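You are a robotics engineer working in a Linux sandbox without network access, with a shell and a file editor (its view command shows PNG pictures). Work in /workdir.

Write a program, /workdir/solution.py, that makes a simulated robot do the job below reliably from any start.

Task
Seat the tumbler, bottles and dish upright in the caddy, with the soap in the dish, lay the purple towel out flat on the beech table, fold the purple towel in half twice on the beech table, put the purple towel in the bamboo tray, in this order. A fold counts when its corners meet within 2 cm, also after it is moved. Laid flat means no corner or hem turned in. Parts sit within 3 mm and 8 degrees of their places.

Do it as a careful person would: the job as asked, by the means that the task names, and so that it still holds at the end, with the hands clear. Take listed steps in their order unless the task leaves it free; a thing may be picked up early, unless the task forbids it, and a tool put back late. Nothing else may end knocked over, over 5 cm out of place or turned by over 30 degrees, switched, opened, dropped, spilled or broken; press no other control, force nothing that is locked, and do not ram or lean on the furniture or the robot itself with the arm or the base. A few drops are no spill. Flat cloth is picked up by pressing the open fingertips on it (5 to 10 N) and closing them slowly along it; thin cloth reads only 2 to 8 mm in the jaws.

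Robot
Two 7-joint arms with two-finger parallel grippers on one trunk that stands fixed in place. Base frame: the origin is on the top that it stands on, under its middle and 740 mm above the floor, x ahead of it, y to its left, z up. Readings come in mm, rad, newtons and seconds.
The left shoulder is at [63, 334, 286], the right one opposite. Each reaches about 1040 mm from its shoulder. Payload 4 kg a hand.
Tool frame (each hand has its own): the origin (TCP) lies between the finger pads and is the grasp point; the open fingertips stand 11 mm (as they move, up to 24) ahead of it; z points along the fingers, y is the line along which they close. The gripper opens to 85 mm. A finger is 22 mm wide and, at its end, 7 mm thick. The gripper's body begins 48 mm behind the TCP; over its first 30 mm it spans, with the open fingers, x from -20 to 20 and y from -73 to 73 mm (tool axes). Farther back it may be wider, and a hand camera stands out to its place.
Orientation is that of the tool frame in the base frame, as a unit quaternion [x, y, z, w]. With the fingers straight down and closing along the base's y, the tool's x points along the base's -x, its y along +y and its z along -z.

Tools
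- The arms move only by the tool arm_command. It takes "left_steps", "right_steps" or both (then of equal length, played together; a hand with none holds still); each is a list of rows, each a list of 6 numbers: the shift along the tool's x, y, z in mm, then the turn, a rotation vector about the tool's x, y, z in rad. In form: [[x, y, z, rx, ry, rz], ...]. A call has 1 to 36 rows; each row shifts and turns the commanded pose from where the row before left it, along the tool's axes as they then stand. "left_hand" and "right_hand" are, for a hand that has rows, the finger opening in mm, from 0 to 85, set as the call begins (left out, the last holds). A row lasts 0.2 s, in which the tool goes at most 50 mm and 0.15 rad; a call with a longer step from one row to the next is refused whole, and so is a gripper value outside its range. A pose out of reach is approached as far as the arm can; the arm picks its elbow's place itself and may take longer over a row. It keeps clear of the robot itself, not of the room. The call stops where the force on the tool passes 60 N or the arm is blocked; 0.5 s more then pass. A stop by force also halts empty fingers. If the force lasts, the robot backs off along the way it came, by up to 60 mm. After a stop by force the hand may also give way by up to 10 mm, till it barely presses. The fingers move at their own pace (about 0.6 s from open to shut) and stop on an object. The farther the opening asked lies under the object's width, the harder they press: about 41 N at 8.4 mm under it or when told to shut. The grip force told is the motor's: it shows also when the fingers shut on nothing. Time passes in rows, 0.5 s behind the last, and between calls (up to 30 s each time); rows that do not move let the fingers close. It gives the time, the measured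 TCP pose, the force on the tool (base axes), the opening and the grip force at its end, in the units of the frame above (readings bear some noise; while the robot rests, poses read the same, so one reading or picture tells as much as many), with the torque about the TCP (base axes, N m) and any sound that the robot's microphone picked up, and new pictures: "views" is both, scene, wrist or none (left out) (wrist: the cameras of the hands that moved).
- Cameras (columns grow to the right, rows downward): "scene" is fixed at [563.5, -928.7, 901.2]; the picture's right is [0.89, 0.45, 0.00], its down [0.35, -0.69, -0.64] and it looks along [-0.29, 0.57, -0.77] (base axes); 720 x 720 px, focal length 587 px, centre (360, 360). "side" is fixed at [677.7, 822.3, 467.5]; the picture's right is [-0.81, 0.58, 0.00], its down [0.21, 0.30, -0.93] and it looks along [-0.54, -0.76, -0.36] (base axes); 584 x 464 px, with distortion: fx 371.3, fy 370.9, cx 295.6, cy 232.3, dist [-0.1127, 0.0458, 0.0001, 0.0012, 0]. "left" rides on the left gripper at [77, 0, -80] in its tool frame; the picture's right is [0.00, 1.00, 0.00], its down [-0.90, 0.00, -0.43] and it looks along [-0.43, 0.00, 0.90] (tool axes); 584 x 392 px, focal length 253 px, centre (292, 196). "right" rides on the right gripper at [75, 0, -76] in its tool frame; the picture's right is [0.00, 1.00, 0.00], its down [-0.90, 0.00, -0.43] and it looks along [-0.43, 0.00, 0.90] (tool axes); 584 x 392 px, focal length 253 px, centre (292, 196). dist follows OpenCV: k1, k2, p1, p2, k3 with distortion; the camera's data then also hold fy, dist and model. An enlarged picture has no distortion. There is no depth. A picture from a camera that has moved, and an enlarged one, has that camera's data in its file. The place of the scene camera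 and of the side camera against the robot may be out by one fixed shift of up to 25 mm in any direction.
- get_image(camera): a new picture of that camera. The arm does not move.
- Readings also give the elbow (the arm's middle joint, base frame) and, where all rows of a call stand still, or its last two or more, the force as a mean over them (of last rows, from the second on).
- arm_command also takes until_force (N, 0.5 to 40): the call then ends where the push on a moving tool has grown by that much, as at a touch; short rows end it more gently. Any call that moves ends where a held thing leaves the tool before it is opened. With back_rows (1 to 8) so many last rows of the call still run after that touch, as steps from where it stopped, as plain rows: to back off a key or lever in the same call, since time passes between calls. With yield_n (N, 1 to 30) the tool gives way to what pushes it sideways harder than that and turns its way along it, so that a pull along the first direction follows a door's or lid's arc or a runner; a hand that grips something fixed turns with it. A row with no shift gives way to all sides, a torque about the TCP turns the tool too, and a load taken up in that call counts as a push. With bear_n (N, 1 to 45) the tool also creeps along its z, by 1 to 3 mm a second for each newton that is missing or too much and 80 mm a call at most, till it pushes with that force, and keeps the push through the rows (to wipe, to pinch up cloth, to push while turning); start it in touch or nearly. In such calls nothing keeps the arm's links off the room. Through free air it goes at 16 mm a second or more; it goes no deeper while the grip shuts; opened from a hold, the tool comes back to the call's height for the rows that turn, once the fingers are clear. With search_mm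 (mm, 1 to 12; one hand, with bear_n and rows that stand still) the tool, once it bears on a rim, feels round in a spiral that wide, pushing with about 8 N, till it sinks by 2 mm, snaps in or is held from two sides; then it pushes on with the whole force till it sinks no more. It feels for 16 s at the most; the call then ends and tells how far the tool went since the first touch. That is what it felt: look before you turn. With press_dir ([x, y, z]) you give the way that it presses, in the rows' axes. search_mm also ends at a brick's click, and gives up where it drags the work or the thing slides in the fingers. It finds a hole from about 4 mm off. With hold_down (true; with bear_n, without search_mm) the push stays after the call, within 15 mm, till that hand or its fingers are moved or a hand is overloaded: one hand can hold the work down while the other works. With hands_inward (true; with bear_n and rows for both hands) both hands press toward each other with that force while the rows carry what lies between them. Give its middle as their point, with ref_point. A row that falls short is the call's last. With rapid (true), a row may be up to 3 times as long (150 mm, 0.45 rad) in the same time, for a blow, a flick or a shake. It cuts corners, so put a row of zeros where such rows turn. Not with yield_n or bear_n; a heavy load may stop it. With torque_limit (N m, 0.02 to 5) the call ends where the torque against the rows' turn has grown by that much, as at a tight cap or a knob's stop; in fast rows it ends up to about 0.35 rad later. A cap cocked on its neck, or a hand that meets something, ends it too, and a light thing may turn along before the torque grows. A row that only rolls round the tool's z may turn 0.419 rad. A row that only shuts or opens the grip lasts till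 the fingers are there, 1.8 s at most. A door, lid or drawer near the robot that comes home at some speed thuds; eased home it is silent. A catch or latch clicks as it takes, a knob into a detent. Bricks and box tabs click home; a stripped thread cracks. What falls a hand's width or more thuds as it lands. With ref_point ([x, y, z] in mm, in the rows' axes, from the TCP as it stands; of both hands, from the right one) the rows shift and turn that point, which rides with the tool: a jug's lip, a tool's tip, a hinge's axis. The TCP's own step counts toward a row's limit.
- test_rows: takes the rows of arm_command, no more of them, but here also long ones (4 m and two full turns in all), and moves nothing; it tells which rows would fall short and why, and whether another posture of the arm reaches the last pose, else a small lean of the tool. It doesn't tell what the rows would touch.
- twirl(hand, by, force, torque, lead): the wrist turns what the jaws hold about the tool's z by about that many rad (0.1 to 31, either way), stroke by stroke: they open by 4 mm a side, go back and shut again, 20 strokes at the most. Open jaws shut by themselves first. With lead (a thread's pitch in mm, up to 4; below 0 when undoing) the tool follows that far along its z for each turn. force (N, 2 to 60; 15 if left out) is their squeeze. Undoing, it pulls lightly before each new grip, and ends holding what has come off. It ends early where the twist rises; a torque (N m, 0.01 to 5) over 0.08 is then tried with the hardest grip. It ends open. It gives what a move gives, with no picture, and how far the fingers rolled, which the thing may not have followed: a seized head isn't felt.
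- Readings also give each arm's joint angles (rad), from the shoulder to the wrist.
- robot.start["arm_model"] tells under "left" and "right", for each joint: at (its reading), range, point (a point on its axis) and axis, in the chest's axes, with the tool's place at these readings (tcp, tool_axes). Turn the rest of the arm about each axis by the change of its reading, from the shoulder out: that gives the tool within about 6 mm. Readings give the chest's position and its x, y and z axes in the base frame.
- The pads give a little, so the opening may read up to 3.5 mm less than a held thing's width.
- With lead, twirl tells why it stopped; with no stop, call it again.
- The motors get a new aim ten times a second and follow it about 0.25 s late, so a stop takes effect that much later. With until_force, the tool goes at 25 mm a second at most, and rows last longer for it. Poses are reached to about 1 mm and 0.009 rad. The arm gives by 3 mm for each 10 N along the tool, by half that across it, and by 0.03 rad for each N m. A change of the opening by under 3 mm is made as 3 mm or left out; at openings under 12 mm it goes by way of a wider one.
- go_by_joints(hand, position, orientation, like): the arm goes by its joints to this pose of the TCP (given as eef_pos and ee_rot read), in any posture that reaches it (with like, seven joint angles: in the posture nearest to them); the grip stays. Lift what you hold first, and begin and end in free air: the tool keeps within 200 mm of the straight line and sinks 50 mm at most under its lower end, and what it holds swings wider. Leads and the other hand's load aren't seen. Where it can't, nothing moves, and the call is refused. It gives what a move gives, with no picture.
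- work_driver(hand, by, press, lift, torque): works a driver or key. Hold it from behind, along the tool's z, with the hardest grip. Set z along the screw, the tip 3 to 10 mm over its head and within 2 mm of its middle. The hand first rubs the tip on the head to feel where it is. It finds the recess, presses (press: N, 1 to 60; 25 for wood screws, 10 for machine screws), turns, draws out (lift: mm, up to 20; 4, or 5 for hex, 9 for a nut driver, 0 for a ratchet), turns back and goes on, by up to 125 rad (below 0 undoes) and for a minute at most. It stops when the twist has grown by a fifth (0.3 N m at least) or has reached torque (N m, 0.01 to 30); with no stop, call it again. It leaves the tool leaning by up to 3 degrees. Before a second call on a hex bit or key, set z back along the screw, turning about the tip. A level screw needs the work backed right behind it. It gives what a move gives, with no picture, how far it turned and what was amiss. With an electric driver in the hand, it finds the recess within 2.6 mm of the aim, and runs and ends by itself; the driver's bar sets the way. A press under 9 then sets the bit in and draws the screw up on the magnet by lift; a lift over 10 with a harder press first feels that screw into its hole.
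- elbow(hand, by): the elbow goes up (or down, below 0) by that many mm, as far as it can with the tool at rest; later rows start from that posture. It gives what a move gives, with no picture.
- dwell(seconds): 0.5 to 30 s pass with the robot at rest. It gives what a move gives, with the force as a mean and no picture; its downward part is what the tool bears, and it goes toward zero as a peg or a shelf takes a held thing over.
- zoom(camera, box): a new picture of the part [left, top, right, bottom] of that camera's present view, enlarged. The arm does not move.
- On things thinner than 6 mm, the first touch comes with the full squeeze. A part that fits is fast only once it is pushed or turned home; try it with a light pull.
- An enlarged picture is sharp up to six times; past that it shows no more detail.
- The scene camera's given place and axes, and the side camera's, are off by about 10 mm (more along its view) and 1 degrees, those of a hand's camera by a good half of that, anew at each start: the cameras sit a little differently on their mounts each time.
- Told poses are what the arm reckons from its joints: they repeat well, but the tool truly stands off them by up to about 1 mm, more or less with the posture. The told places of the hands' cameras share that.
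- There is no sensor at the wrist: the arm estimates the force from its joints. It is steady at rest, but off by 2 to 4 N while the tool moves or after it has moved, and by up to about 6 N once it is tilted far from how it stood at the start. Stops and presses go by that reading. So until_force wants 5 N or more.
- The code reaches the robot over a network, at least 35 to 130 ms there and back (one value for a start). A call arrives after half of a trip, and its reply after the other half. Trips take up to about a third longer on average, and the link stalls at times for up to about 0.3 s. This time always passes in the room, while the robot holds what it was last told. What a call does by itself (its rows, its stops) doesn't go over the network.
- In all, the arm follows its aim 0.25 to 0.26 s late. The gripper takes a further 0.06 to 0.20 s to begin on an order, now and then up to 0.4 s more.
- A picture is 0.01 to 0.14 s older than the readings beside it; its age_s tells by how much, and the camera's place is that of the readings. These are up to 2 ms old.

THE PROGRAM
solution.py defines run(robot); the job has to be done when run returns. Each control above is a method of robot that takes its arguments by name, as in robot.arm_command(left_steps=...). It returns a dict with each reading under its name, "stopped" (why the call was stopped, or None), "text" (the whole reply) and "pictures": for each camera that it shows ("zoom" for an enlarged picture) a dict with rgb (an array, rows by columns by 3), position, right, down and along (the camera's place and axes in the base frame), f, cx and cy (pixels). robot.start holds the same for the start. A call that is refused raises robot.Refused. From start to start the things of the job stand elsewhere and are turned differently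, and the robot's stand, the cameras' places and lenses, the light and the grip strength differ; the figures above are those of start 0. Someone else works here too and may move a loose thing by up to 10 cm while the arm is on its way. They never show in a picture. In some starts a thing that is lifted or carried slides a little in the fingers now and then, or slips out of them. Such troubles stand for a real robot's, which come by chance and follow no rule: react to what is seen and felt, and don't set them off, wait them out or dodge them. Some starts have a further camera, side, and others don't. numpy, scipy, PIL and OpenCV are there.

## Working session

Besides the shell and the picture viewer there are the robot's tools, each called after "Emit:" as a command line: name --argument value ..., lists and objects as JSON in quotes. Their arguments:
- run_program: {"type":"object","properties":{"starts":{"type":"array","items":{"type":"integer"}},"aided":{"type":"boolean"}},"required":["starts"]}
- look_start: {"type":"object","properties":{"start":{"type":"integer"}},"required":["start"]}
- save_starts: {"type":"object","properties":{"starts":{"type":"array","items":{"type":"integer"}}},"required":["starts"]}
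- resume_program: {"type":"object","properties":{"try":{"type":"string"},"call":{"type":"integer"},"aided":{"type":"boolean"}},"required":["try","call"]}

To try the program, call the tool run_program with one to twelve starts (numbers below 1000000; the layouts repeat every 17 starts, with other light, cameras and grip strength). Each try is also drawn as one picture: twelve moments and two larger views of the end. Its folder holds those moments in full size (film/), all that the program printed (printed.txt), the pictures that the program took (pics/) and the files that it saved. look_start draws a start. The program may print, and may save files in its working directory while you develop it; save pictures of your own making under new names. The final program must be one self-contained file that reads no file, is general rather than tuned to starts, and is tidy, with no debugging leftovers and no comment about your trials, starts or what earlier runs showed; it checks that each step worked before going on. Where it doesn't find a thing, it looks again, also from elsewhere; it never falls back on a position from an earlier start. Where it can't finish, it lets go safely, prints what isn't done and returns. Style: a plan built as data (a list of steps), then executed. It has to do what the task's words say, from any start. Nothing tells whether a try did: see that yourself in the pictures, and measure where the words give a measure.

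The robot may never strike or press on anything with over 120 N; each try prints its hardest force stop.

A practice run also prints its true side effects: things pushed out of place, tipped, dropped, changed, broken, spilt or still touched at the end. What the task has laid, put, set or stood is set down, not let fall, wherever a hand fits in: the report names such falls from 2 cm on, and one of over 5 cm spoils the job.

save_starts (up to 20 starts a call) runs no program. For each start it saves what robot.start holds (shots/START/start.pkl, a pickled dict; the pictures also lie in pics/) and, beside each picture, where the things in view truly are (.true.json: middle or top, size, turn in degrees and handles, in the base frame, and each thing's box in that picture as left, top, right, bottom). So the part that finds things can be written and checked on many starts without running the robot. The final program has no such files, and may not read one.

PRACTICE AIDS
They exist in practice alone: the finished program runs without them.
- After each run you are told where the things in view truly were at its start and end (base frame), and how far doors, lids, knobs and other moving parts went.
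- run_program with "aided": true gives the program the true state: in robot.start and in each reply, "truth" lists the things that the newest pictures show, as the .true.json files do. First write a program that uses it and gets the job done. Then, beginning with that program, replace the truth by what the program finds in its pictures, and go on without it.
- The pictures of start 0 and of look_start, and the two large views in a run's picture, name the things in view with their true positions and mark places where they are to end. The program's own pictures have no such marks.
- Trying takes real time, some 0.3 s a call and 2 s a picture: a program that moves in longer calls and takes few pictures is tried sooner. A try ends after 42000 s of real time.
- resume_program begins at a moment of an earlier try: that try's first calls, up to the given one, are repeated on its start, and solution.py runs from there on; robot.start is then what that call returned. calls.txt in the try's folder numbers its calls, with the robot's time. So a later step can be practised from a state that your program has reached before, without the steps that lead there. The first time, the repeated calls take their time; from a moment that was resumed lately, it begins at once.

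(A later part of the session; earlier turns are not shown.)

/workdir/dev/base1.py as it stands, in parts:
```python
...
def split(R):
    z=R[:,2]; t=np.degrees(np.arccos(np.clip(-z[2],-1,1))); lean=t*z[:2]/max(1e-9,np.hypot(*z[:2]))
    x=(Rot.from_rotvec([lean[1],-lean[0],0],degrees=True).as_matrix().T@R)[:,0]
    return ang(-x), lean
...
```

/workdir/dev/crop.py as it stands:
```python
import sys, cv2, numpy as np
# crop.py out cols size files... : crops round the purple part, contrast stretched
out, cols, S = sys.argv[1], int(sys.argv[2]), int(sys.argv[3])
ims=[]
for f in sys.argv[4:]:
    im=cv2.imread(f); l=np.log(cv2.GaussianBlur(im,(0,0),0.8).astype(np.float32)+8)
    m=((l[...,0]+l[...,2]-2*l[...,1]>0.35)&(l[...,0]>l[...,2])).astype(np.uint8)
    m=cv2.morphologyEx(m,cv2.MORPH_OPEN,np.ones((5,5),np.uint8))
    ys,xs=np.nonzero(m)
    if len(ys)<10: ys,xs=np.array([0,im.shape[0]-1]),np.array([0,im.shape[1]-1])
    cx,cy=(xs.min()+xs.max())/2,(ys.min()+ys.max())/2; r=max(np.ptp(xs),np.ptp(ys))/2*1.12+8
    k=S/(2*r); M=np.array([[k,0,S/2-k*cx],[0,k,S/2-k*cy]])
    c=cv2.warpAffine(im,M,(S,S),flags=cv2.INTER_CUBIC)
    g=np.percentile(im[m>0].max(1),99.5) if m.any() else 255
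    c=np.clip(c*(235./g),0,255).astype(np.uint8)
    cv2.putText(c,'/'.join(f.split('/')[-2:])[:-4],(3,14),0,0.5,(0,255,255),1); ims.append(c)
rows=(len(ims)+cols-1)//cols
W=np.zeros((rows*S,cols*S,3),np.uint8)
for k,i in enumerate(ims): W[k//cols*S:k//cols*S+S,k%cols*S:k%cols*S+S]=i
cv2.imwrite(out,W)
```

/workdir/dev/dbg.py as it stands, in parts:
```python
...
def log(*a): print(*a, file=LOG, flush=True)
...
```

```bash
cd /workdir
cd runs; for s in 0 3 11 8; do echo "== $s"; awk '/^RECT True/{f=1} f{print}' 021_start$s/log.txt | grep -E "RECT|take_pinch|fold_over_take|lengthwise_fold_over|# far|# track|fold_over_brush|^FOLD1" | grep -v PIC | awk '{print} /^FOLD1/{exit}' | sed 's/(array.*\])) //' | cut -c1-170 | grep -vE "w(60|56|80)\.[0-9]F[0-9]+ R.*pinch" ; done | head -90; grep -h PINCH 021_start1/log.txt 021_start5/log.txt
```

```text
== 0
RECT True 147951 ([[562, -204, 5], [67, -208, 3], [66, 89, 3], [563, 89, 9]], 1.0)
083_take_pinch t203 L[542, 75, 26]w59.6F1 R[544, -188, 27]w60.5F2 ([[562,-204,5],[67,-208,3],[66,89,3],[563,89,9]],1.0)  
084_take_pinch t204 L[542, 74, 21]w60.0F6 R[544, -188, 21]w60.5F3 ([[562,-204,6],[67,-208,3],[66,89,3],[562,89,10]],1.0)  
085_take_pinch t206 L[541, 72, 27]w4.8F10 R[543, -187, 27]w5.3F10 ([[544,-201,19],[97,-209,3],[92,91,3],[541,83,24]],0.94)  
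086_fold_over_take t210 L[548, 84, 205]w4.8F3 R[546, -180, 205]w4.8F2 ([[547,-194,198],[291,-196,3],[288,102,3],[548,94,202]],0.57)  
   # track [-7.7  3.  -0.1] [31 34] 0.9705882352941176
   # far [ 283.5 -194.8] [285.1 101. ] shifts [-2.1 -5.5  0. ] [-12.9  -5.7   0. ]
091_fold_lengthwise_fold_over t216 L[341, 77, 46]w4.8F3 R[352, -187, 45]w4.8F2 ([[353,-201,38],[291,-196,3],[287,102,3],[342,87,43]],0.51)  
093_fold_over_brush_open t218 L[342, 77, 46]w60.5F3 R[353, -188, 46]w59.6F3 ([[326,-201,42],[291,-196,3],[288,102,3],[315,80,44]],0.51)  
094_fold_over_brush_open t220 L[382, 77, 82]w60.5F3 R[392, -188, 82]w59.6F1 ([[297,-203,9],[291,-196,3],[288,102,3],[286,86,9]],0.51)  
098_fold_over_brush_open t222 L[381, 78, 82]w0.0F3 R[392, -187, 82]w0.0F1 ([[297,-203,9],[291,-196,3],[288,102,3],[286,86,9]],0.51)  
099_fold_over_brush_open t227 L[257, 77, 42]w0.0F2 R[269, -188, 42]w0.0F2 ([[297,-203,9],[291,-196,3],[288,102,3],[286,86,9]],0.51)  
FOLD1 False ([[297, -203, 9], [291, -196, 3], [288, 102, 3], [286, 86, 9]], 0.51) [9, 16, 305]
== 3
RECT True 147211 ([[561, -213, 3], [66, -206, 3], [66, 88, 6], [561, 82, 10]], 1.0)
085_take_pinch t206 L[540, 66, 26]w60.5F3 R[544, -199, 26]w60.5F2 ([[561,-213,3],[66,-206,3],[66,88,6],[561,82,10]],1.0)  
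086_take_pinch t206 L[540, 66, 21]w60.5F4 R[544, -199, 21]w60.5F4 ([[561,-213,3],[66,-206,3],[66,88,6],[560,82,10]],1.0)  
087_take_pinch t207 L[540, 65, 23]w46.8F8 R[543, -198, 23]w49.2F7 ([[564,-212,3],[70,-207,3],[71,88,5],[560,80,10]],1.0)  
088_take_pinch t208 L[539, 64, 24]w36.5F10 R[543, -198, 25]w36.8F10 ([[558,-212,4],[75,-208,3],[75,88,5],[554,74,16]],0.99)  
089_take_pinch t210 L[539, 64, 26]w24.8F9 R[543, -198, 26]w24.5F11 ([[551,-208,3],[82,-209,3],[82,88,5],[548,73,21]],0.98)  
090_take_pinch t211 L[540, 63, 27]w11.5F8 R[543, -198, 27]w13.5F10 ([[547,-208,4],[87,-208,3],[89,88,5],[542,73,22]],0.95)  
091_take_pinch t216 L[539, 64, 27]w6.8F9 R[545, -198, 27]w4.5F10 ([[545,-208,3],[87,-207,3],[91,89,5],[540,73,22]],0.95)  
092_fold_over_take t220 L[546, 78, 203]w6.5F4 R[547, -184, 205]w4.5F2 ([[547,-194,181],[273,-185,3],[285,110,5],[547,88,198]],0.59)  
   # track [-16.8  13.8  -3.2] [31 30] 0.96875
   # far [ 268.  -184.2] [282.  111.3] shifts [-19.1   2.2   0. ] [-16.1   2.3   0. ]
096_fold_lengthwise_fold_over t224 L[337, 81, 45]w6.5F2 R[336, -181, 45]w4.5F2 ([[337,-191,21],[273,-185,3],[285,110,5],[338,91,41]],0.52)  
098_fold_over_brush_open t226 L[337, 81, 46]w60.0F1 R[336, -181, 45]w60.0F2 ([[312,-190,30],[273,-185,3],[285,110,5],[310,87,47]],0.52)  
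099_fold_over_brush_open t227 L[378, 81, 82]w60.0F1 R[377, -181, 81]w60.0F2 ([[296,-192,17],[273,-185,3],[285,110,3],[281,95,8]],0.53)  
103_fold_over_brush_open t229 L[377, 81, 82]w0.0F1 R[377, -181, 81]w0.0F2 ([[296,-192,17],[273,-185,3],[285,110,3],[281,95,8]],0.53)  
104_fold_over_brush_open t234 L[252, 81, 41]w0.0F2 R[252, -179, 41]w0.0F0 ([[296,-192,17],[273,-185,3],[285,110,3],[281,95,8]],0.53)  
FOLD1 False ([[296, -192, 17], [273, -185, 3], [285, 110, 3], [281, 95, 8]], 0.53) [24, 16, 302]
== 11
RECT True 146496 ([[559, -211, 3], [65, -207, 4], [67, 86, 7], [560, 83, 10]], 1.0)
083_take_pinch t204 L[532, 66, 27]w55.9F1 R[537, -194, 27]w56.4F2 ([[559,-211,3],[65,-207,4],[67,86,7],[562,83,3]],1.0)  
084_take_pinch t205 L[532, 66, 23]w56.4F7 R[537, -194, 22]w56.4F4 ([[559,-211,3],[65,-207,4],[67,86,7],[562,83,1]],1.0)  
085_take_pinch t208 L[532, 65, 27]w5.3F10 R[537, -194, 27]w6.5F9 ([[538,-211,8],[91,-212,4],[90,84,7],[549,80,3]],0.92)  
086_fold_over_take t211 L[545, 93, 199]w4.3F1 R[544, -168, 201]w6.0F1 ([[546,-185,182],[285,-193,4],[279,102,7],[557,107,160]],0.58)  
   # track [-12.7 -10.7   0.9] [26 26] 0.9454545454545454
   # far [ 281.5 -194.4] [277.2 100. ] shifts [ -4.5 -17.6   0. ] [-20.3 -18.1   0. ]
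090_fold_lengthwise_fold_over t216 L[338, 76, 46]w4.3F2 R[354, -184, 45]w6.0F2 ([[355,-201,27],[285,-193,4],[279,102,7],[355,89,14]],0.52)  
092_fold_over_brush_open t217 L[338, 76, 46]w60.0F2 R[354, -184, 46]w60.0F2 ([[352,-199,38],[285,-193,4],[279,102,7],[333,87,41]],0.52)  
093_fold_over_brush_open t219 L[378, 75, 82]w60.0F1 R[393, -184, 83]w60.0F2 ([[352,-199,38],[285,-193,4],[279,102,7],[332,86,42]],0.52)  
097_fold_over_brush_open t221 L[378, 75, 82]w0.0F1 R[393, -184, 82]w0.0F2 ([[352,-199,38],[285,-193,4],[279,102,7],[332,86,42]],0.52)  
098_fold_over_brush_open t226 L[253, 75, 42]w0.0F1 R[270, -183, 41]w0.0F2 ([[299,-203,11],[285,-193,4],[279,102,5],[275,84,10]],0.52)  
FOLD1 False ([[299, -203, 11], [285, -193, 4], [279, 102, 5], [275, 84, 10]], 0.52) [17, 18, 306]
== 8
RECT True 146153 ([[556, -221, 3], [61, -216, 3], [63, 80, 6], [559, 73, 8]], 1.0)
117_take_pinch t255 L[527, 58, 27]w80.6F1 R[526, -204, 27]w80.3F1 ([[556,-221,3],[61,-216,3],[63,80,6],[559,73,8]],1.0)  
118_take_pinch t256 L[527, 59, 21]w80.6F1 R[525, -204, 18]w80.3F1 ([[556,-221,3],[61,-216,3],[63,80,6],[559,73,8]],1.0)  
119_take_pinch t258 L[527, 58, 20]w62.4F10 R[526, -203, 19]w65.3F9 ([[552,-222,3],[66,-218,3],[64,78,5],[555,72,4]],1.0)  
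120_take_pinch t259 L[527, 57, 23]w48.3F11 R[527, -203, 23]w48.6F11 ([[545,-221,3],[75,-220,3],[71,76,5],[547,71,3]],0.99)  
121_take_pinch t261 L[526, 56, 25]w32.0F11 R[524, -203, 25]w32.0F11 ([[535,-220,3],[81,-223,3],[77,75,5],[539,69,3]],0.96)  
122_take_pinch t262 L[526, 57, 26]w16.3F12 R[525, -203, 27]w16.0F11 ([[528,-221,3],[89,-222,3],[86,75,5],[531,66,4]],0.93)  
123_take_pinch t268 L[527, 56, 27]w6.1F10 R[526, -203, 27]w6.1F10 ([[525,-221,4],[96,-222,3],[95,76,5],[527,65,5]],0.9)  
124_fold_over_take t272 L[551, 32, 188]w5.8F1 R[548, -230, 190]w6.1F2 ([[548,-248,167],[289,-246,3],[291,51,5],[552,41,166]],0.58)  
   # track [-3.9 -1.7  0.7] [27 22] 1.0
   # far [ 289.3 -244.5] [287.   49.9] shifts [ 3.6 -8.2  0. ] [-11.   -8.5   0. ]
128_fold_lengthwise_fold_over t276 L[366, 24, 47]w5.8F1 R[379, -236, 46]w6.1F2 ([[379,-254,23],[289,-246,3],[291,51,5],[367,34,25]],0.51)  
130_fold_over_brush_open t278 L[366, 24, 47]w60.8F1 R[380, -235, 46]w60.5F2 ([[376,-254,22],[289,-246,3],[291,51,5],[355,35,37]],0.52)  
131_fold_over_brush_open t279 L[406, 24, 82]w60.8F1 R[420, -236, 82]w60.5F2 ([[376,-254,22],[289,-246,3],[291,51,5],[356,35,36]],0.52)  
135_fold_over_brush_open t281 L[406, 24, 81]w0.0F2 R[420, -236, 82]w0.0F2 ([[376,-254,22],[289,-246,3],[291,51,5],[356,35,36]],0.52)  
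136_fold_over_brush_open t285 L[281, 26, 42]w0.0F1 R[296, -234, 42]w0.0F1 ([[304,-254,10],[288,-246,3],[291,51,4],[299,32,11]],0.52)  
FOLD1 False ([[304, -254, 10], [288, -246, 3], [291, 51, 4], [299, 32, 11]], 0.52) [18, 21, 305]
PINCH 60 6 6 0 len [494. 495.] [(6.8, 27, 23, 11.2), (2.3, 32, 23, 7.6)]
PINCH 80 0 0 0 len [497. 494.] [(0.6, 38, 37, 4.8), (-1.8, 35, 33, 7.7)]
```

```bash
cd /workdir/runs; for s in 0 3 11 8; do echo "== $s"; awk '/^FOLD1/{f=1} f{print}' 021_start$s/log.txt | grep -E "take_pinch|fold_over_take|across_fold_over|# far|fold_over_brush|^FOLD|^TRAY|put_in_take|folds_put_in|oblong" | grep -v PIC | sed 's/(array.*\])) //; s/fold_over_//; s/  *$//' | cut -c1-150 > /tmp/l; grep -E "^FOLD1" /tmp/l; grep take_pinch /tmp/l | awk '/w[0-9]\.|w1[0-4]\./' | head -1; grep -E "# far|across" /tmp/l; grep brush /tmp/l | sed -n '2p;4p'; grep -E "^FOLD2" /tmp/l; awk '/^FOLD2/{f=1} f' /tmp/l | grep -E "put_in|^TRAY" | sed -n '1,2p;4p;6,7p'; done
```

```text
== 0
FOLD1 False ([[297, -203, 9], [291, -196, 3], [288, 102, 3], [286, 86, 9]], 0.51) [9, 16, 305]
111_take_pinch t245 L[301, 76, 29]w7.1F11 R[505, 71, 30]w8.7F12 ([[303,-182,9],[295,-174,3],[290,77,4],[291,78,40]],0.45)
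   # far [ 541.7 -170. ] [ 294.3 -187. ] shifts [ 6.2 -6.1  0. ] [ 6.4 -9.3  0. ]
116_fold_across_fold_over t250 L[312, -109, 57]w6.4F2 R[510, -95, 57]w8.5F2 ([[303,-182,10],[295,-174,3],[300,-108,32],[302,-109,68]],0.27)
119_brush_open t253 L[311, -68, 93]w60.5F4 R[509, -54, 98]w60.5F2 ([[303,-182,10],[295,-174,3],[296,-103,27],[300,-112,48]],0.27)
122_brush_open t259 L[312, -194, 53]w0.0F1 R[510, -179, 57]w0.0F1 ([[302,-182,8],[295,-174,3],[306,-168,26],[307,-183,20]],0.27)
FOLD2 False ([[302, -182, 8], [295, -174, 3], [306, -168, 26], [307, -183, 20]], 0.27) [11, 15, 15]
138_put_in_take t296 L[465, 216, 122]w13.6F4 R[299, 239, 121]w16.1F5 ([[254,202,36],[253,223,19],[260,191,74],[260,190,46]],0.14)
140_folds_put_in t299 L[473, 260, 49]w13.6F8 R[310, 290, 50]w16.1F7 ([[259,225,14],[252,233,9],[265,243,32],[264,224,25]],0.18)
143_folds_put_in t302 L[476, 272, 46]w40.7F4 R[311, 301, 46]w40.5F3 ([[257,224,14],[251,232,9],[263,243,35],[263,223,25]],0.2)
145_folds_put_in t304 L[479, 291, 38]w80.7F4 R[314, 321, 34]w80.5F3 ([[259,221,14],[252,228,9],[264,241,34],[264,221,25]],0.22)
TRAY True ([[258, 220, 14], [252, 228, 9], [263, 238, 32], [264, 219, 25]], 0.23) [10, 19, 19]
== 3
FOLD1 False ([[296, -192, 17], [273, -185, 3], [285, 110, 3], [281, 95, 8]], 0.53) [24, 16, 302]
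120_take_pinch t256 L[300, 79, 31]w8.8F16 R[497, 77, 29]w8.5F11 ([[303,-173,15],[281,-168,3],[286,81,8],[288,83,44]],0.45)
   # far [ 531.8 -166.5] [ 278.4 -177.9] shifts [ 4.3 -3.3  0. ] [  4.5 -11.4   0. ]
125_fold_across_fold_over t262 L[300, -100, 56]w6.8F4 R[495, -90, 56]w7.2F1 ([[302,-172,14],[280,-167,3],[286,-98,34],[287,-100,70]],0.27)
128_brush_open t265 L[301, -59, 93]w60.0F3 R[496, -50, 97]w60.8F1 ([[302,-172,14],[280,-167,3],[282,-88,29],[287,-94,49]],0.27)
131_brush_open t271 L[299, -185, 53]w0.0F2 R[493, -175, 57]w0.0F2 ([[301,-172,9],[280,-167,3],[287,-154,23],[289,-169,18]],0.27)
FOLD2 False ([[301, -172, 9], [280, -167, 3], [287, -154, 23], [289, -169, 18]], 0.27) [22, 15, 23]
151_put_in_take t311 L[479, 212, 119]w13.2F3 R[314, 205, 122]w16.0F4 ([[290,162,44],[268,167,39],[276,168,83],[281,156,53]],0.16)
153_folds_put_in t314 L[484, 258, 50]w13.2F5 R[318, 257, 49]w16.0F6 ([[291,189,15],[270,195,9],[279,220,39],[282,193,25]],0.2)
156_folds_put_in t317 L[485, 270, 46]w40.5F3 R[315, 269, 44]w40.0F4 ([[291,186,15],[269,191,9],[276,225,42],[280,192,25]],0.23)
158_folds_put_in t320 L[485, 290, 35]w80.8F4 R[314, 289, 35]w80.5F1 ([[292,189,15],[270,194,9],[275,214,36],[280,195,26]],0.26)
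TRAY True ([[292, 188, 15], [270, 193, 9], [275, 209, 28], [280, 194, 24]], 0.26) [23, 16, 27]
== 11
FOLD1 False ([[299, -203, 11], [285, -193, 4], [279, 102, 5], [275, 84, 10]], 0.52) [17, 18, 306]
110_take_pinch t246 L[295, 78, 29]w7.9F11 R[494, 78, 31]w9.1F15 ([[298,-183,11],[283,-170,4],[284,77,6],[284,78,41]],0.46)
   # far [ 532.2 -171.1] [ 283.5 -186. ] shifts [  3.  -12.7   0. ] [ 2.8 -9.4  0. ]
115_fold_across_fold_over t251 L[303, -108, 56]w6.7F2 R[499, -96, 57]w7.9F3 ([[298,-183,11],[283,-170,4],[291,-107,35],[292,-109,69]],0.27)
118_brush_open t254 L[300, -69, 92]w60.0F2 R[498, -56, 98]w59.5F1 ([[298,-183,11],[283,-170,4],[287,-106,33],[298,-137,54]],0.27)
121_brush_open t262 L[306, -192, 54]w0.0F1 R[503, -181, 56]w0.0F2 ([[297,-183,8],[283,-170,4],[291,-164,25],[296,-181,19]],0.27)
FOLD2 False ([[297, -183, 8], [283, -170, 4], [291, -164, 25], [296, -181, 19]], 0.27) [19, 18, 20]
137_put_in_take t298 L[464, 251, 122]w18.0F2 R[298, 237, 120]w18.0F2 ([[269,222,17],[256,225,19],[266,183,66],[279,182,42]],0.11)
139_folds_put_in t301 L[463, 296, 49]w18.0F4 R[298, 289, 54]w18.0F10 ([[272,226,17],[258,234,12],[267,230,44],[273,209,17]],0.17)
142_folds_put_in t304 L[463, 308, 45]w40.3F5 R[295, 299, 52]w40.1F5 ([[272,226,15],[258,234,12],[264,232,51],[271,208,15]],0.19)
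144_folds_put_in t307 L[462, 328, 38]w80.9F3 R[294, 318, 44]w80.9F5 ([[272,223,13],[258,233,12],[264,230,50],[270,208,14]],0.2)
TRAY True ([[272, 221, 12], [258, 233, 11], [261, 223, 31], [271, 206, 14]], 0.21) [18, 20, 30]
== 8
FOLD1 False ([[304, -254, 10], [288, -246, 3], [291, 51, 4], [299, 32, 11]], 0.52) [18, 21, 305]
152_take_pinch t309 L[310, 23, 29]w7.0F11 R[514, 21, 30]w9.0F12 ([[313,-236,10],[295,-226,3],[295,22,7],[304,23,43]],0.46)
   # far [ 545.7 -226.1] [ 296.7 -239.9] shifts [ 5.7 -6.   0. ] [  6.  -14.4   0. ]
157_fold_across_fold_over t314 L[314, -163, 56]w6.7F2 R[513, -150, 57]w7.7F1 ([[312,-234,10],[294,-223,3],[299,-161,34],[309,-163,69]],0.28)
160_brush_open t318 L[315, -122, 93]w60.5F1 R[514, -110, 97]w60.5F1 ([[312,-234,9],[294,-223,3],[295,-164,32],[308,-227,13]],0.28)
163_brush_open t325 L[314, -247, 53]w0.0F1 R[511, -236, 57]w0.0F3 ([[302,-219,9],[289,-202,3],[294,-203,23],[300,-211,14]],0.25)
FOLD2 True ([[302, -219, 9], [289, -202, 3], [295, -202, 23], [300, -210, 14]], 0.27) [21, 9, 18]
183_put_in_take t367 L[486, 156, 120]w16.0F6 R[325, 160, 126]w16.0F5 ([[295,109,44],[279,107,38],[278,118,65],[295,112,50]],0.14)
185_folds_put_in t370 L[489, 204, 49]w16.0F9 R[326, 210, 51]w16.0F10 ([[297,132,18],[283,126,9],[282,154,30],[299,142,23]],0.18)
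188_folds_put_in t373 L[495, 216, 45]w40.0F3 R[320, 222, 44]w40.3F2 ([[299,131,17],[283,125,9],[279,154,27],[298,140,22]],0.22)
190_folds_put_in t376 L[496, 236, 36]w80.3F3 R[320, 242, 33]w81.3F3 ([[298,130,17],[283,124,9],[279,153,27],[298,140,23]],0.23)
TRAY True ([[298, 130, 16], [283, 124, 9], [279, 151, 25], [298, 138, 21]], 0.23) [16, 23, 28]
```

```bash
cd /workdir/runs; for s in 0 3 11 8; do ls 021_start$s/*closeup*.png; done > /tmp/f; python3 ../dev/crop.py /tmp/a.png 3 330 $(cat /tmp/f)
```

```text
(no output)
```

View /tmp/a.png

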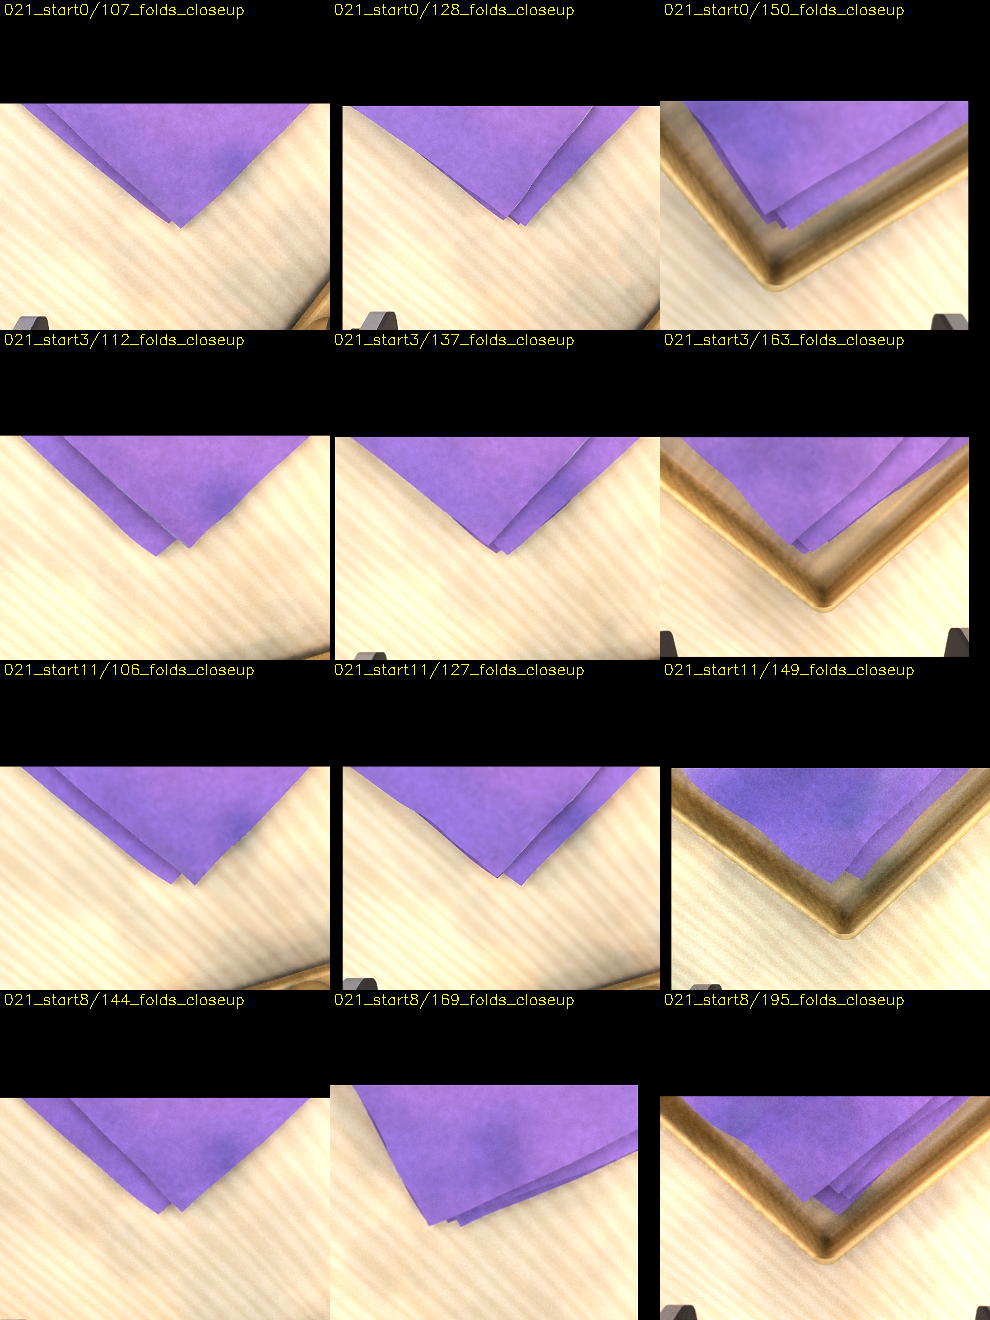

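```bash
cd /workdir/runs; cat > /tmp/pi.py <<'E'
import sys,re,numpy as np
for run in sys.argv[1:]:
    L=open(run+'/log.txt').read().split('\n'); i=[k for k,l in enumerate(L) if l.startswith('FOLD2')][0]
    get=lambda l: np.array(eval(re.search(r'\(\[\[.*\]\]',l).group(0)[1:]),float)
    c=get(L[i]); order=np.argsort(c[:,2]); 
    a,b=order[:2]; mate={0:1,1:0,2:3,3:2}; order=[a,mate[a]]+[k for k in range(4) if k not in (a,mate[a])]
    f1=get([l for l in L if l.startswith('FOLD1')][0]); order[2:]=sorted(order[2:],key=lambda k:-f1[k,2])
    print('==',run)
    for l in L[i:]:
        if ('pinch' in l or 'put_in' in l and 'find' not in l and 'park' not in l and 'PIC' not in l or l[:4] in('FOLD','TRAY')) and '[[' in l:
            c=get(l)[order]; print(re.sub(r'\(\[\[.*','',l)[:86].ljust(86),'y1',int(c[0,1]),(c[0,1]-c[1:,1]).astype(int),'x',(c[1:,0]-c[0,0]).astype(int),'z',c[:,2].astype(int))
        if l[:4]=='TRAY': break
E
python3 /tmp/pi.py 021_start0 021_start11 021_start8 021_start3 020_start3 | sed 's/_folds_put_in//; s/   */ /g'; python3 ../dev/crop.py /tmp/a.png 4 320 $(for s in 0 3 11 8; do ls 021_start$s/*put_in*side.png 021_start$s/*take_side.png | tail -3 | head -0; ls 021_start$s/*side.png | tail -2; ls 021_start$s/*survey.png | tail -2; done 2>/dev/null)
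```

```text
== 021_start0
FOLD2 False y1 -174 [ 8 9 -6] x [ 7 12 11] z [ 3 8 20 26]
135_take_pinch t288 L[498, -64, 38]w80.5F2 R[331, -77, 40]w80.5F2 y1 -174 [ 8 9 -6] x [ 7 12 11] z [ 3 8 20 26]
136_take_pinch t289 L[498, -65, 32]w80.5F4 R[332, -77, 30]w80.5F3 y1 -174 [ 8 8 -8] x [ 7 12 11] z [ 3 8 21 29]
137_take_pinch t292 L[498, -69, 36]w14.5F16 R[334, -75, 36]w20.0F15 y1 -145 [ 8 7 -21] x [ 6 11 12] z [ 3 10 22 38]
138_put_in_take t296 L[465, 216, 122]w13.6F4 R[299, 239, 121]w16.1F5 y1 223 [21 33 32] x [1 7 7] z [19 36 46 74]
140 t299 L[473, 260, 49]w13.6F8 R[310, 290, 50]w16.1F7 y1 233 [ 8 9 -10] x [ 7 12 13] z [ 9 14 25 32]
142 t300 L[473, 260, 49]w13.6F8 R[310, 290, 50]w16.1F7 y1 233 [ 8 9 -10] x [ 7 12 13] z [ 9 14 25 32]
143 t302 L[476, 272, 46]w40.7F4 R[311, 301, 46]w40.5F3 y1 232 [ 8 9 -11] x [ 6 12 12] z [ 9 14 25 35]
144 t303 L[478, 282, 41]w62.8F4 R[313, 312, 39]w62.3F5 y1 230 [ 7 8 -13] x [ 6 12 12] z [ 9 14 26 34]
145 t304 L[479, 291, 38]w80.7F4 R[314, 321, 34]w80.5F3 y1 228 [ 7 7 -13] x [ 7 12 12] z [ 9 14 25 34]
146_put_in_rise t306 L[478, 351, 260]w80.7F3 R[313, 260, 259]w80.5F2 y1 228 [ 8 9 -10] x [ 6 12 11] z [ 9 14 25 32]
TRAY True y1 228 [ 8 9 -10] x [ 6 12 11] z [ 9 14 25 32]
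== 021_start11
FOLD2 False y1 -170 [13 11 -6] x [14 13 8] z [ 4 8 19 25]
134_take_pinch t291 L[491, -67, 38]w80.4F1 R[321, -75, 40]w80.4F1 y1 -170 [13 11 -6] x [14 13 8] z [ 4 8 19 25]
135_take_pinch t292 L[490, -66, 31]w80.4F2 R[322, -76, 32]w80.4F2 y1 -170 [13 12 -6] x [14 13 9] z [ 4 8 20 27]
136_take_pinch t294 L[490, -71, 35]w19.7F14 R[324, -74, 36]w20.9F15 y1 -141 [ 13 10 -16] x [13 12 10] z [ 4 10 21 37]
137_put_in_take t298 L[464, 251, 122]w18.0F2 R[298, 237, 120]w18.0F2 y1 225 [ 3 43 42] x [13 23 10] z [19 17 42 66]
139 t301 L[463, 296, 49]w18.0F4 R[298, 289, 54]w18.0F10 y1 234 [ 8 25 4] x [14 15 9] z [12 17 17 44]
141 t303 L[464, 297, 48]w18.0F5 R[297, 288, 55]w18.0F7 y1 234 [ 8 26 5] x [13 14 8] z [12 17 16 42]
142 t304 L[463, 308, 45]w40.3F5 R[295, 299, 52]w40.1F5 y1 234 [ 8 26 2] x [14 13 6] z [12 15 15 51]
143 t305 L[462, 319, 42]w62.9F3 R[294, 310, 48]w62.4F5 y1 234 [10 25 1] x [14 12 6] z [12 14 15 52]
144 t307 L[462, 328, 38]w80.9F3 R[294, 318, 44]w80.9F5 y1 233 [10 25 3] x [14 12 6] z [12 13 14 50]
145_put_in_rise t309 L[461, 389, 260]w80.4F1 R[294, 258, 260]w80.4F2 y1 233 [12 27 10] x [14 13 3] z [11 12 14 31]
TRAY True y1 233 [12 27 10] x [14 13 3] z [11 12 14 31]
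== 021_start8
FOLD2 True y1 -202 [17 8 0] x [13 11 6] z [ 3 9 14 23]
176_take_pinch t355 L[519, -188, 39]w80.3F1 R[360, -125, 40]w80.0F1 y1 -202 [17 8 0] x [13 11 6] z [ 3 9 14 23]
177_take_pinch t356 L[519, -188, 30]w80.3F3 R[362, -126, 32]w80.0F1 y1 -202 [17 8 -2] x [13 11 5] z [ 3 10 14 25]
178_take_pinch t357 L[519, -191, 29]w64.3F12 R[362, -128, 29]w65.3F14 y1 -197 [16 5 -7] x [13 11 7] z [ 3 13 17 31]
179_take_pinch t359 L[519, -193, 32]w48.6F13 R[363, -128, 33]w48.3F14 y1 -189 [15 5 -8] x [13 11 7] z [ 3 14 18 32]
180_take_pinch t361 L[520, -191, 34]w32.3F17 R[363, -128, 35]w33.9F14 y1 -182 [ 15 5 -10] x [12 10 8] z [ 3 15 18 33]
181_take_pinch t362 L[518, -191, 35]w19.8F13 R[364, -128, 36]w22.1F15 y1 -177 [ 16 5 -12] x [12 11 10] z [ 3 14 18 36]
182_take_pinch t363 L[518, -191, 35]w16.6F13 R[363, -127, 37]w19.2F15 y1 -177 [ 16 5 -17] x [11 12 11] z [ 3 14 19 37]
183_put_in_take t367 L[486, 156, 120]w16.0F6 R[325, 160, 126]w16.0F5 y1 107 [ -2 -5 -11] x [16 16 -1] z [38 44 50 65]
185 t370 L[489, 204, 49]w16.0F9 R[326, 210, 51]w16.0F10 y1 126 [ -6 -16 -28] x [14 16 -1] z [ 9 18 23 30]
187 t372 L[490, 204, 47]w16.0F10 R[327, 210, 51]w16.0F10 y1 127 [ -5 -15 -27] x [14 16 -1] z [ 9 18 23 29]
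188 t373 L[495, 216, 45]w40.0F3 R[320, 222, 44]w40.3F2 y1 125 [ -6 -15 -29] x [16 15 -4] z [ 9 17 22 27]
189 t374 L[496, 227, 40]w62.1F3 R[320, 233, 39]w62.7F2 y1 124 [ -7 -16 -29] x [15 14 -5] z [ 9 17 22 27]
190 t376 L[496, 236, 36]w80.3F3 R[320, 242, 33]w81.3F3 y1 124 [ -6 -16 -29] x [15 15 -4] z [ 9 17 23 27]
191_put_in_rise t378 L[495, 294, 259]w80.0F1 R[320, 181, 258]w80.6F2 y1 124 [ -6 -14 -27] x [15 15 -4] z [ 9 16 21 25]
TRAY True y1 124 [ -6 -14 -27] x [15 15 -4] z [ 9 16 21 25]
== 021_start3
FOLD2 False y1 -167 [ 5 2 -13] x [21 9 7] z [ 3 9 18 23]
144_take_pinch t299 L[484, -64, 40]w80.5F0 R[316, -70, 42]w80.0F3 y1 -167 [ 5 2 -13] x [21 9 7] z [ 3 9 18 23]
145_take_pinch t300 L[485, -64, 30]w80.8F3 R[316, -70, 33]w80.0F2 y1 -167 [ 5 2 -14] x [21 9 7] z [ 3 9 18 23]
146_take_pinch t302 L[485, -68, 29]w64.5F11 R[317, -70, 30]w64.8F13 y1 -159 [ 5 1 -20] x [21 9 8] z [ 3 10 20 32]
147_take_pinch t303 L[486, -69, 32]w47.5F14 R[318, -69, 33]w50.0F12 y1 -150 [ 5 1 -21] x [21 9 9] z [ 3 10 20 33]
148_take_pinch t305 L[486, -69, 34]w34.0F13 R[319, -69, 35]w33.5F15 y1 -141 [ 5 1 -21] x [20 9 9] z [ 4 10 20 32]
149_take_pinch t306 L[486, -68, 35]w20.0F14 R[319, -68, 36]w20.0F12 y1 -136 [ 5 -1 -28] x [19 9 5] z [ 3 9 19 32]
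150_take_pinch t308 L[485, -68, 36]w14.8F15 R[320, -68, 36]w17.2F11 y1 -134 [ 6 -1 -32] x [20 9 6] z [ 3 10 19 34]
151_put_in_take t311 L[479, 212, 119]w13.2F3 R[314, 205, 122]w16.0F4 y1 167 [ 5 11 -1] x [22 13 8] z [39 44 53 83]
153 t314 L[484, 258, 50]w13.2F5 R[318, 257, 49]w16.0F6 y1 195 [ 6 2 -25] x [21 12 9] z [ 9 15 25 39]
155 t315 L[484, 258, 49]w13.2F6 R[318, 258, 48]w16.0F6 y1 195 [ 6 1 -26] x [21 12 9] z [ 9 15 26 39]
156 t317 L[485, 270, 46]w40.5F3 R[315, 269, 44]w40.0F4 y1 191 [ 5 -1 -34] x [22 11 7] z [ 9 15 25 42]
157 t318 L[485, 282, 38]w62.5F4 R[314, 280, 39]w62.5F6 y1 189 [ 4 -3 -33] x [21 10 5] z [ 9 15 25 41]
158 t320 L[485, 290, 35]w80.8F4 R[314, 289, 35]w80.5F1 y1 194 [ 5 -1 -20] x [22 10 5] z [ 9 15 26 36]
159_put_in_rise t322 L[484, 351, 259]w80.5F4 R[314, 229, 258]w80.5F2 y1 193 [ 5 -1 -16] x [22 10 5] z [ 9 15 24 28]
TRAY True y1 193 [ 5 -1 -16] x [22 10 5] z [ 9 15 24 28]
== 020_start3
FOLD2 False y1 -156 [ 1 7 -15] x [ 3 1 -6] z [ 3 8 22 26]
120_take_pinch t284 L[512, -66, 39]w80.5F3 R[346, -73, 38]w80.5F2 y1 -156 [ 1 7 -15] x [ 3 1 -6] z [ 3 8 22 26]
121_take_pinch t285 L[511, -66, 33]w80.5F4 R[346, -73, 31]w80.5F3 y1 -156 [ 1 7 -15] x [ 3 1 -7] z [ 3 8 22 28]
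122_take_pinch t288 L[513, -69, 40]w21.5F16 R[349, -71, 40]w20.0F14 y1 -136 [ 1 1 -22] x [ 4 -1 -10] z [ 3 8 27 35]
123_put_in_take t291 L[480, 195, 118]w18.5F2 R[316, 187, 121]w18.8F4 y1 154 [ 1 7 -1] x [ 5 3 -3] z [37 43 47 68]
124 t294 L[484, 240, 51]w18.5F9 R[319, 240, 50]w18.8F7 y1 180 [ 3 0 -15] x [ 3 -1 -5] z [ 9 14 34 34]
126 t296 L[484, 241, 51]w18.5F9 R[319, 240, 49]w18.8F8 y1 180 [ 3 0 -15] x [ 3 -1 -5] z [ 9 14 34 34]
127 t297 L[487, 253, 48]w40.8F4 R[314, 252, 44]w40.0F4 y1 182 [ 2 3 -15] x [ 3 -1 -2] z [ 9 15 30 34]
128 t298 L[487, 264, 44]w61.5F2 R[314, 263, 38]w62.5F3 y1 183 [ 1 3 -15] x [ 3 -1 -3] z [ 9 15 29 34]
129 t300 L[487, 274, 37]w80.0F2 R[313, 272, 31]w81.2F5 y1 184 [ 1 3 -15] x [ 3 -1 -3] z [ 9 15 29 35]
130_put_in_rise t302 L[488, 333, 261]w80.0F4 R[314, 211, 258]w80.5F2 y1 185 [ 2 4 -11] x [ 3 -1 -4] z [ 9 15 28 36]
TRAY False y1 185 [ 2 4 -11] x [ 3 -1 -4] z [ 9 15 28 36]
```

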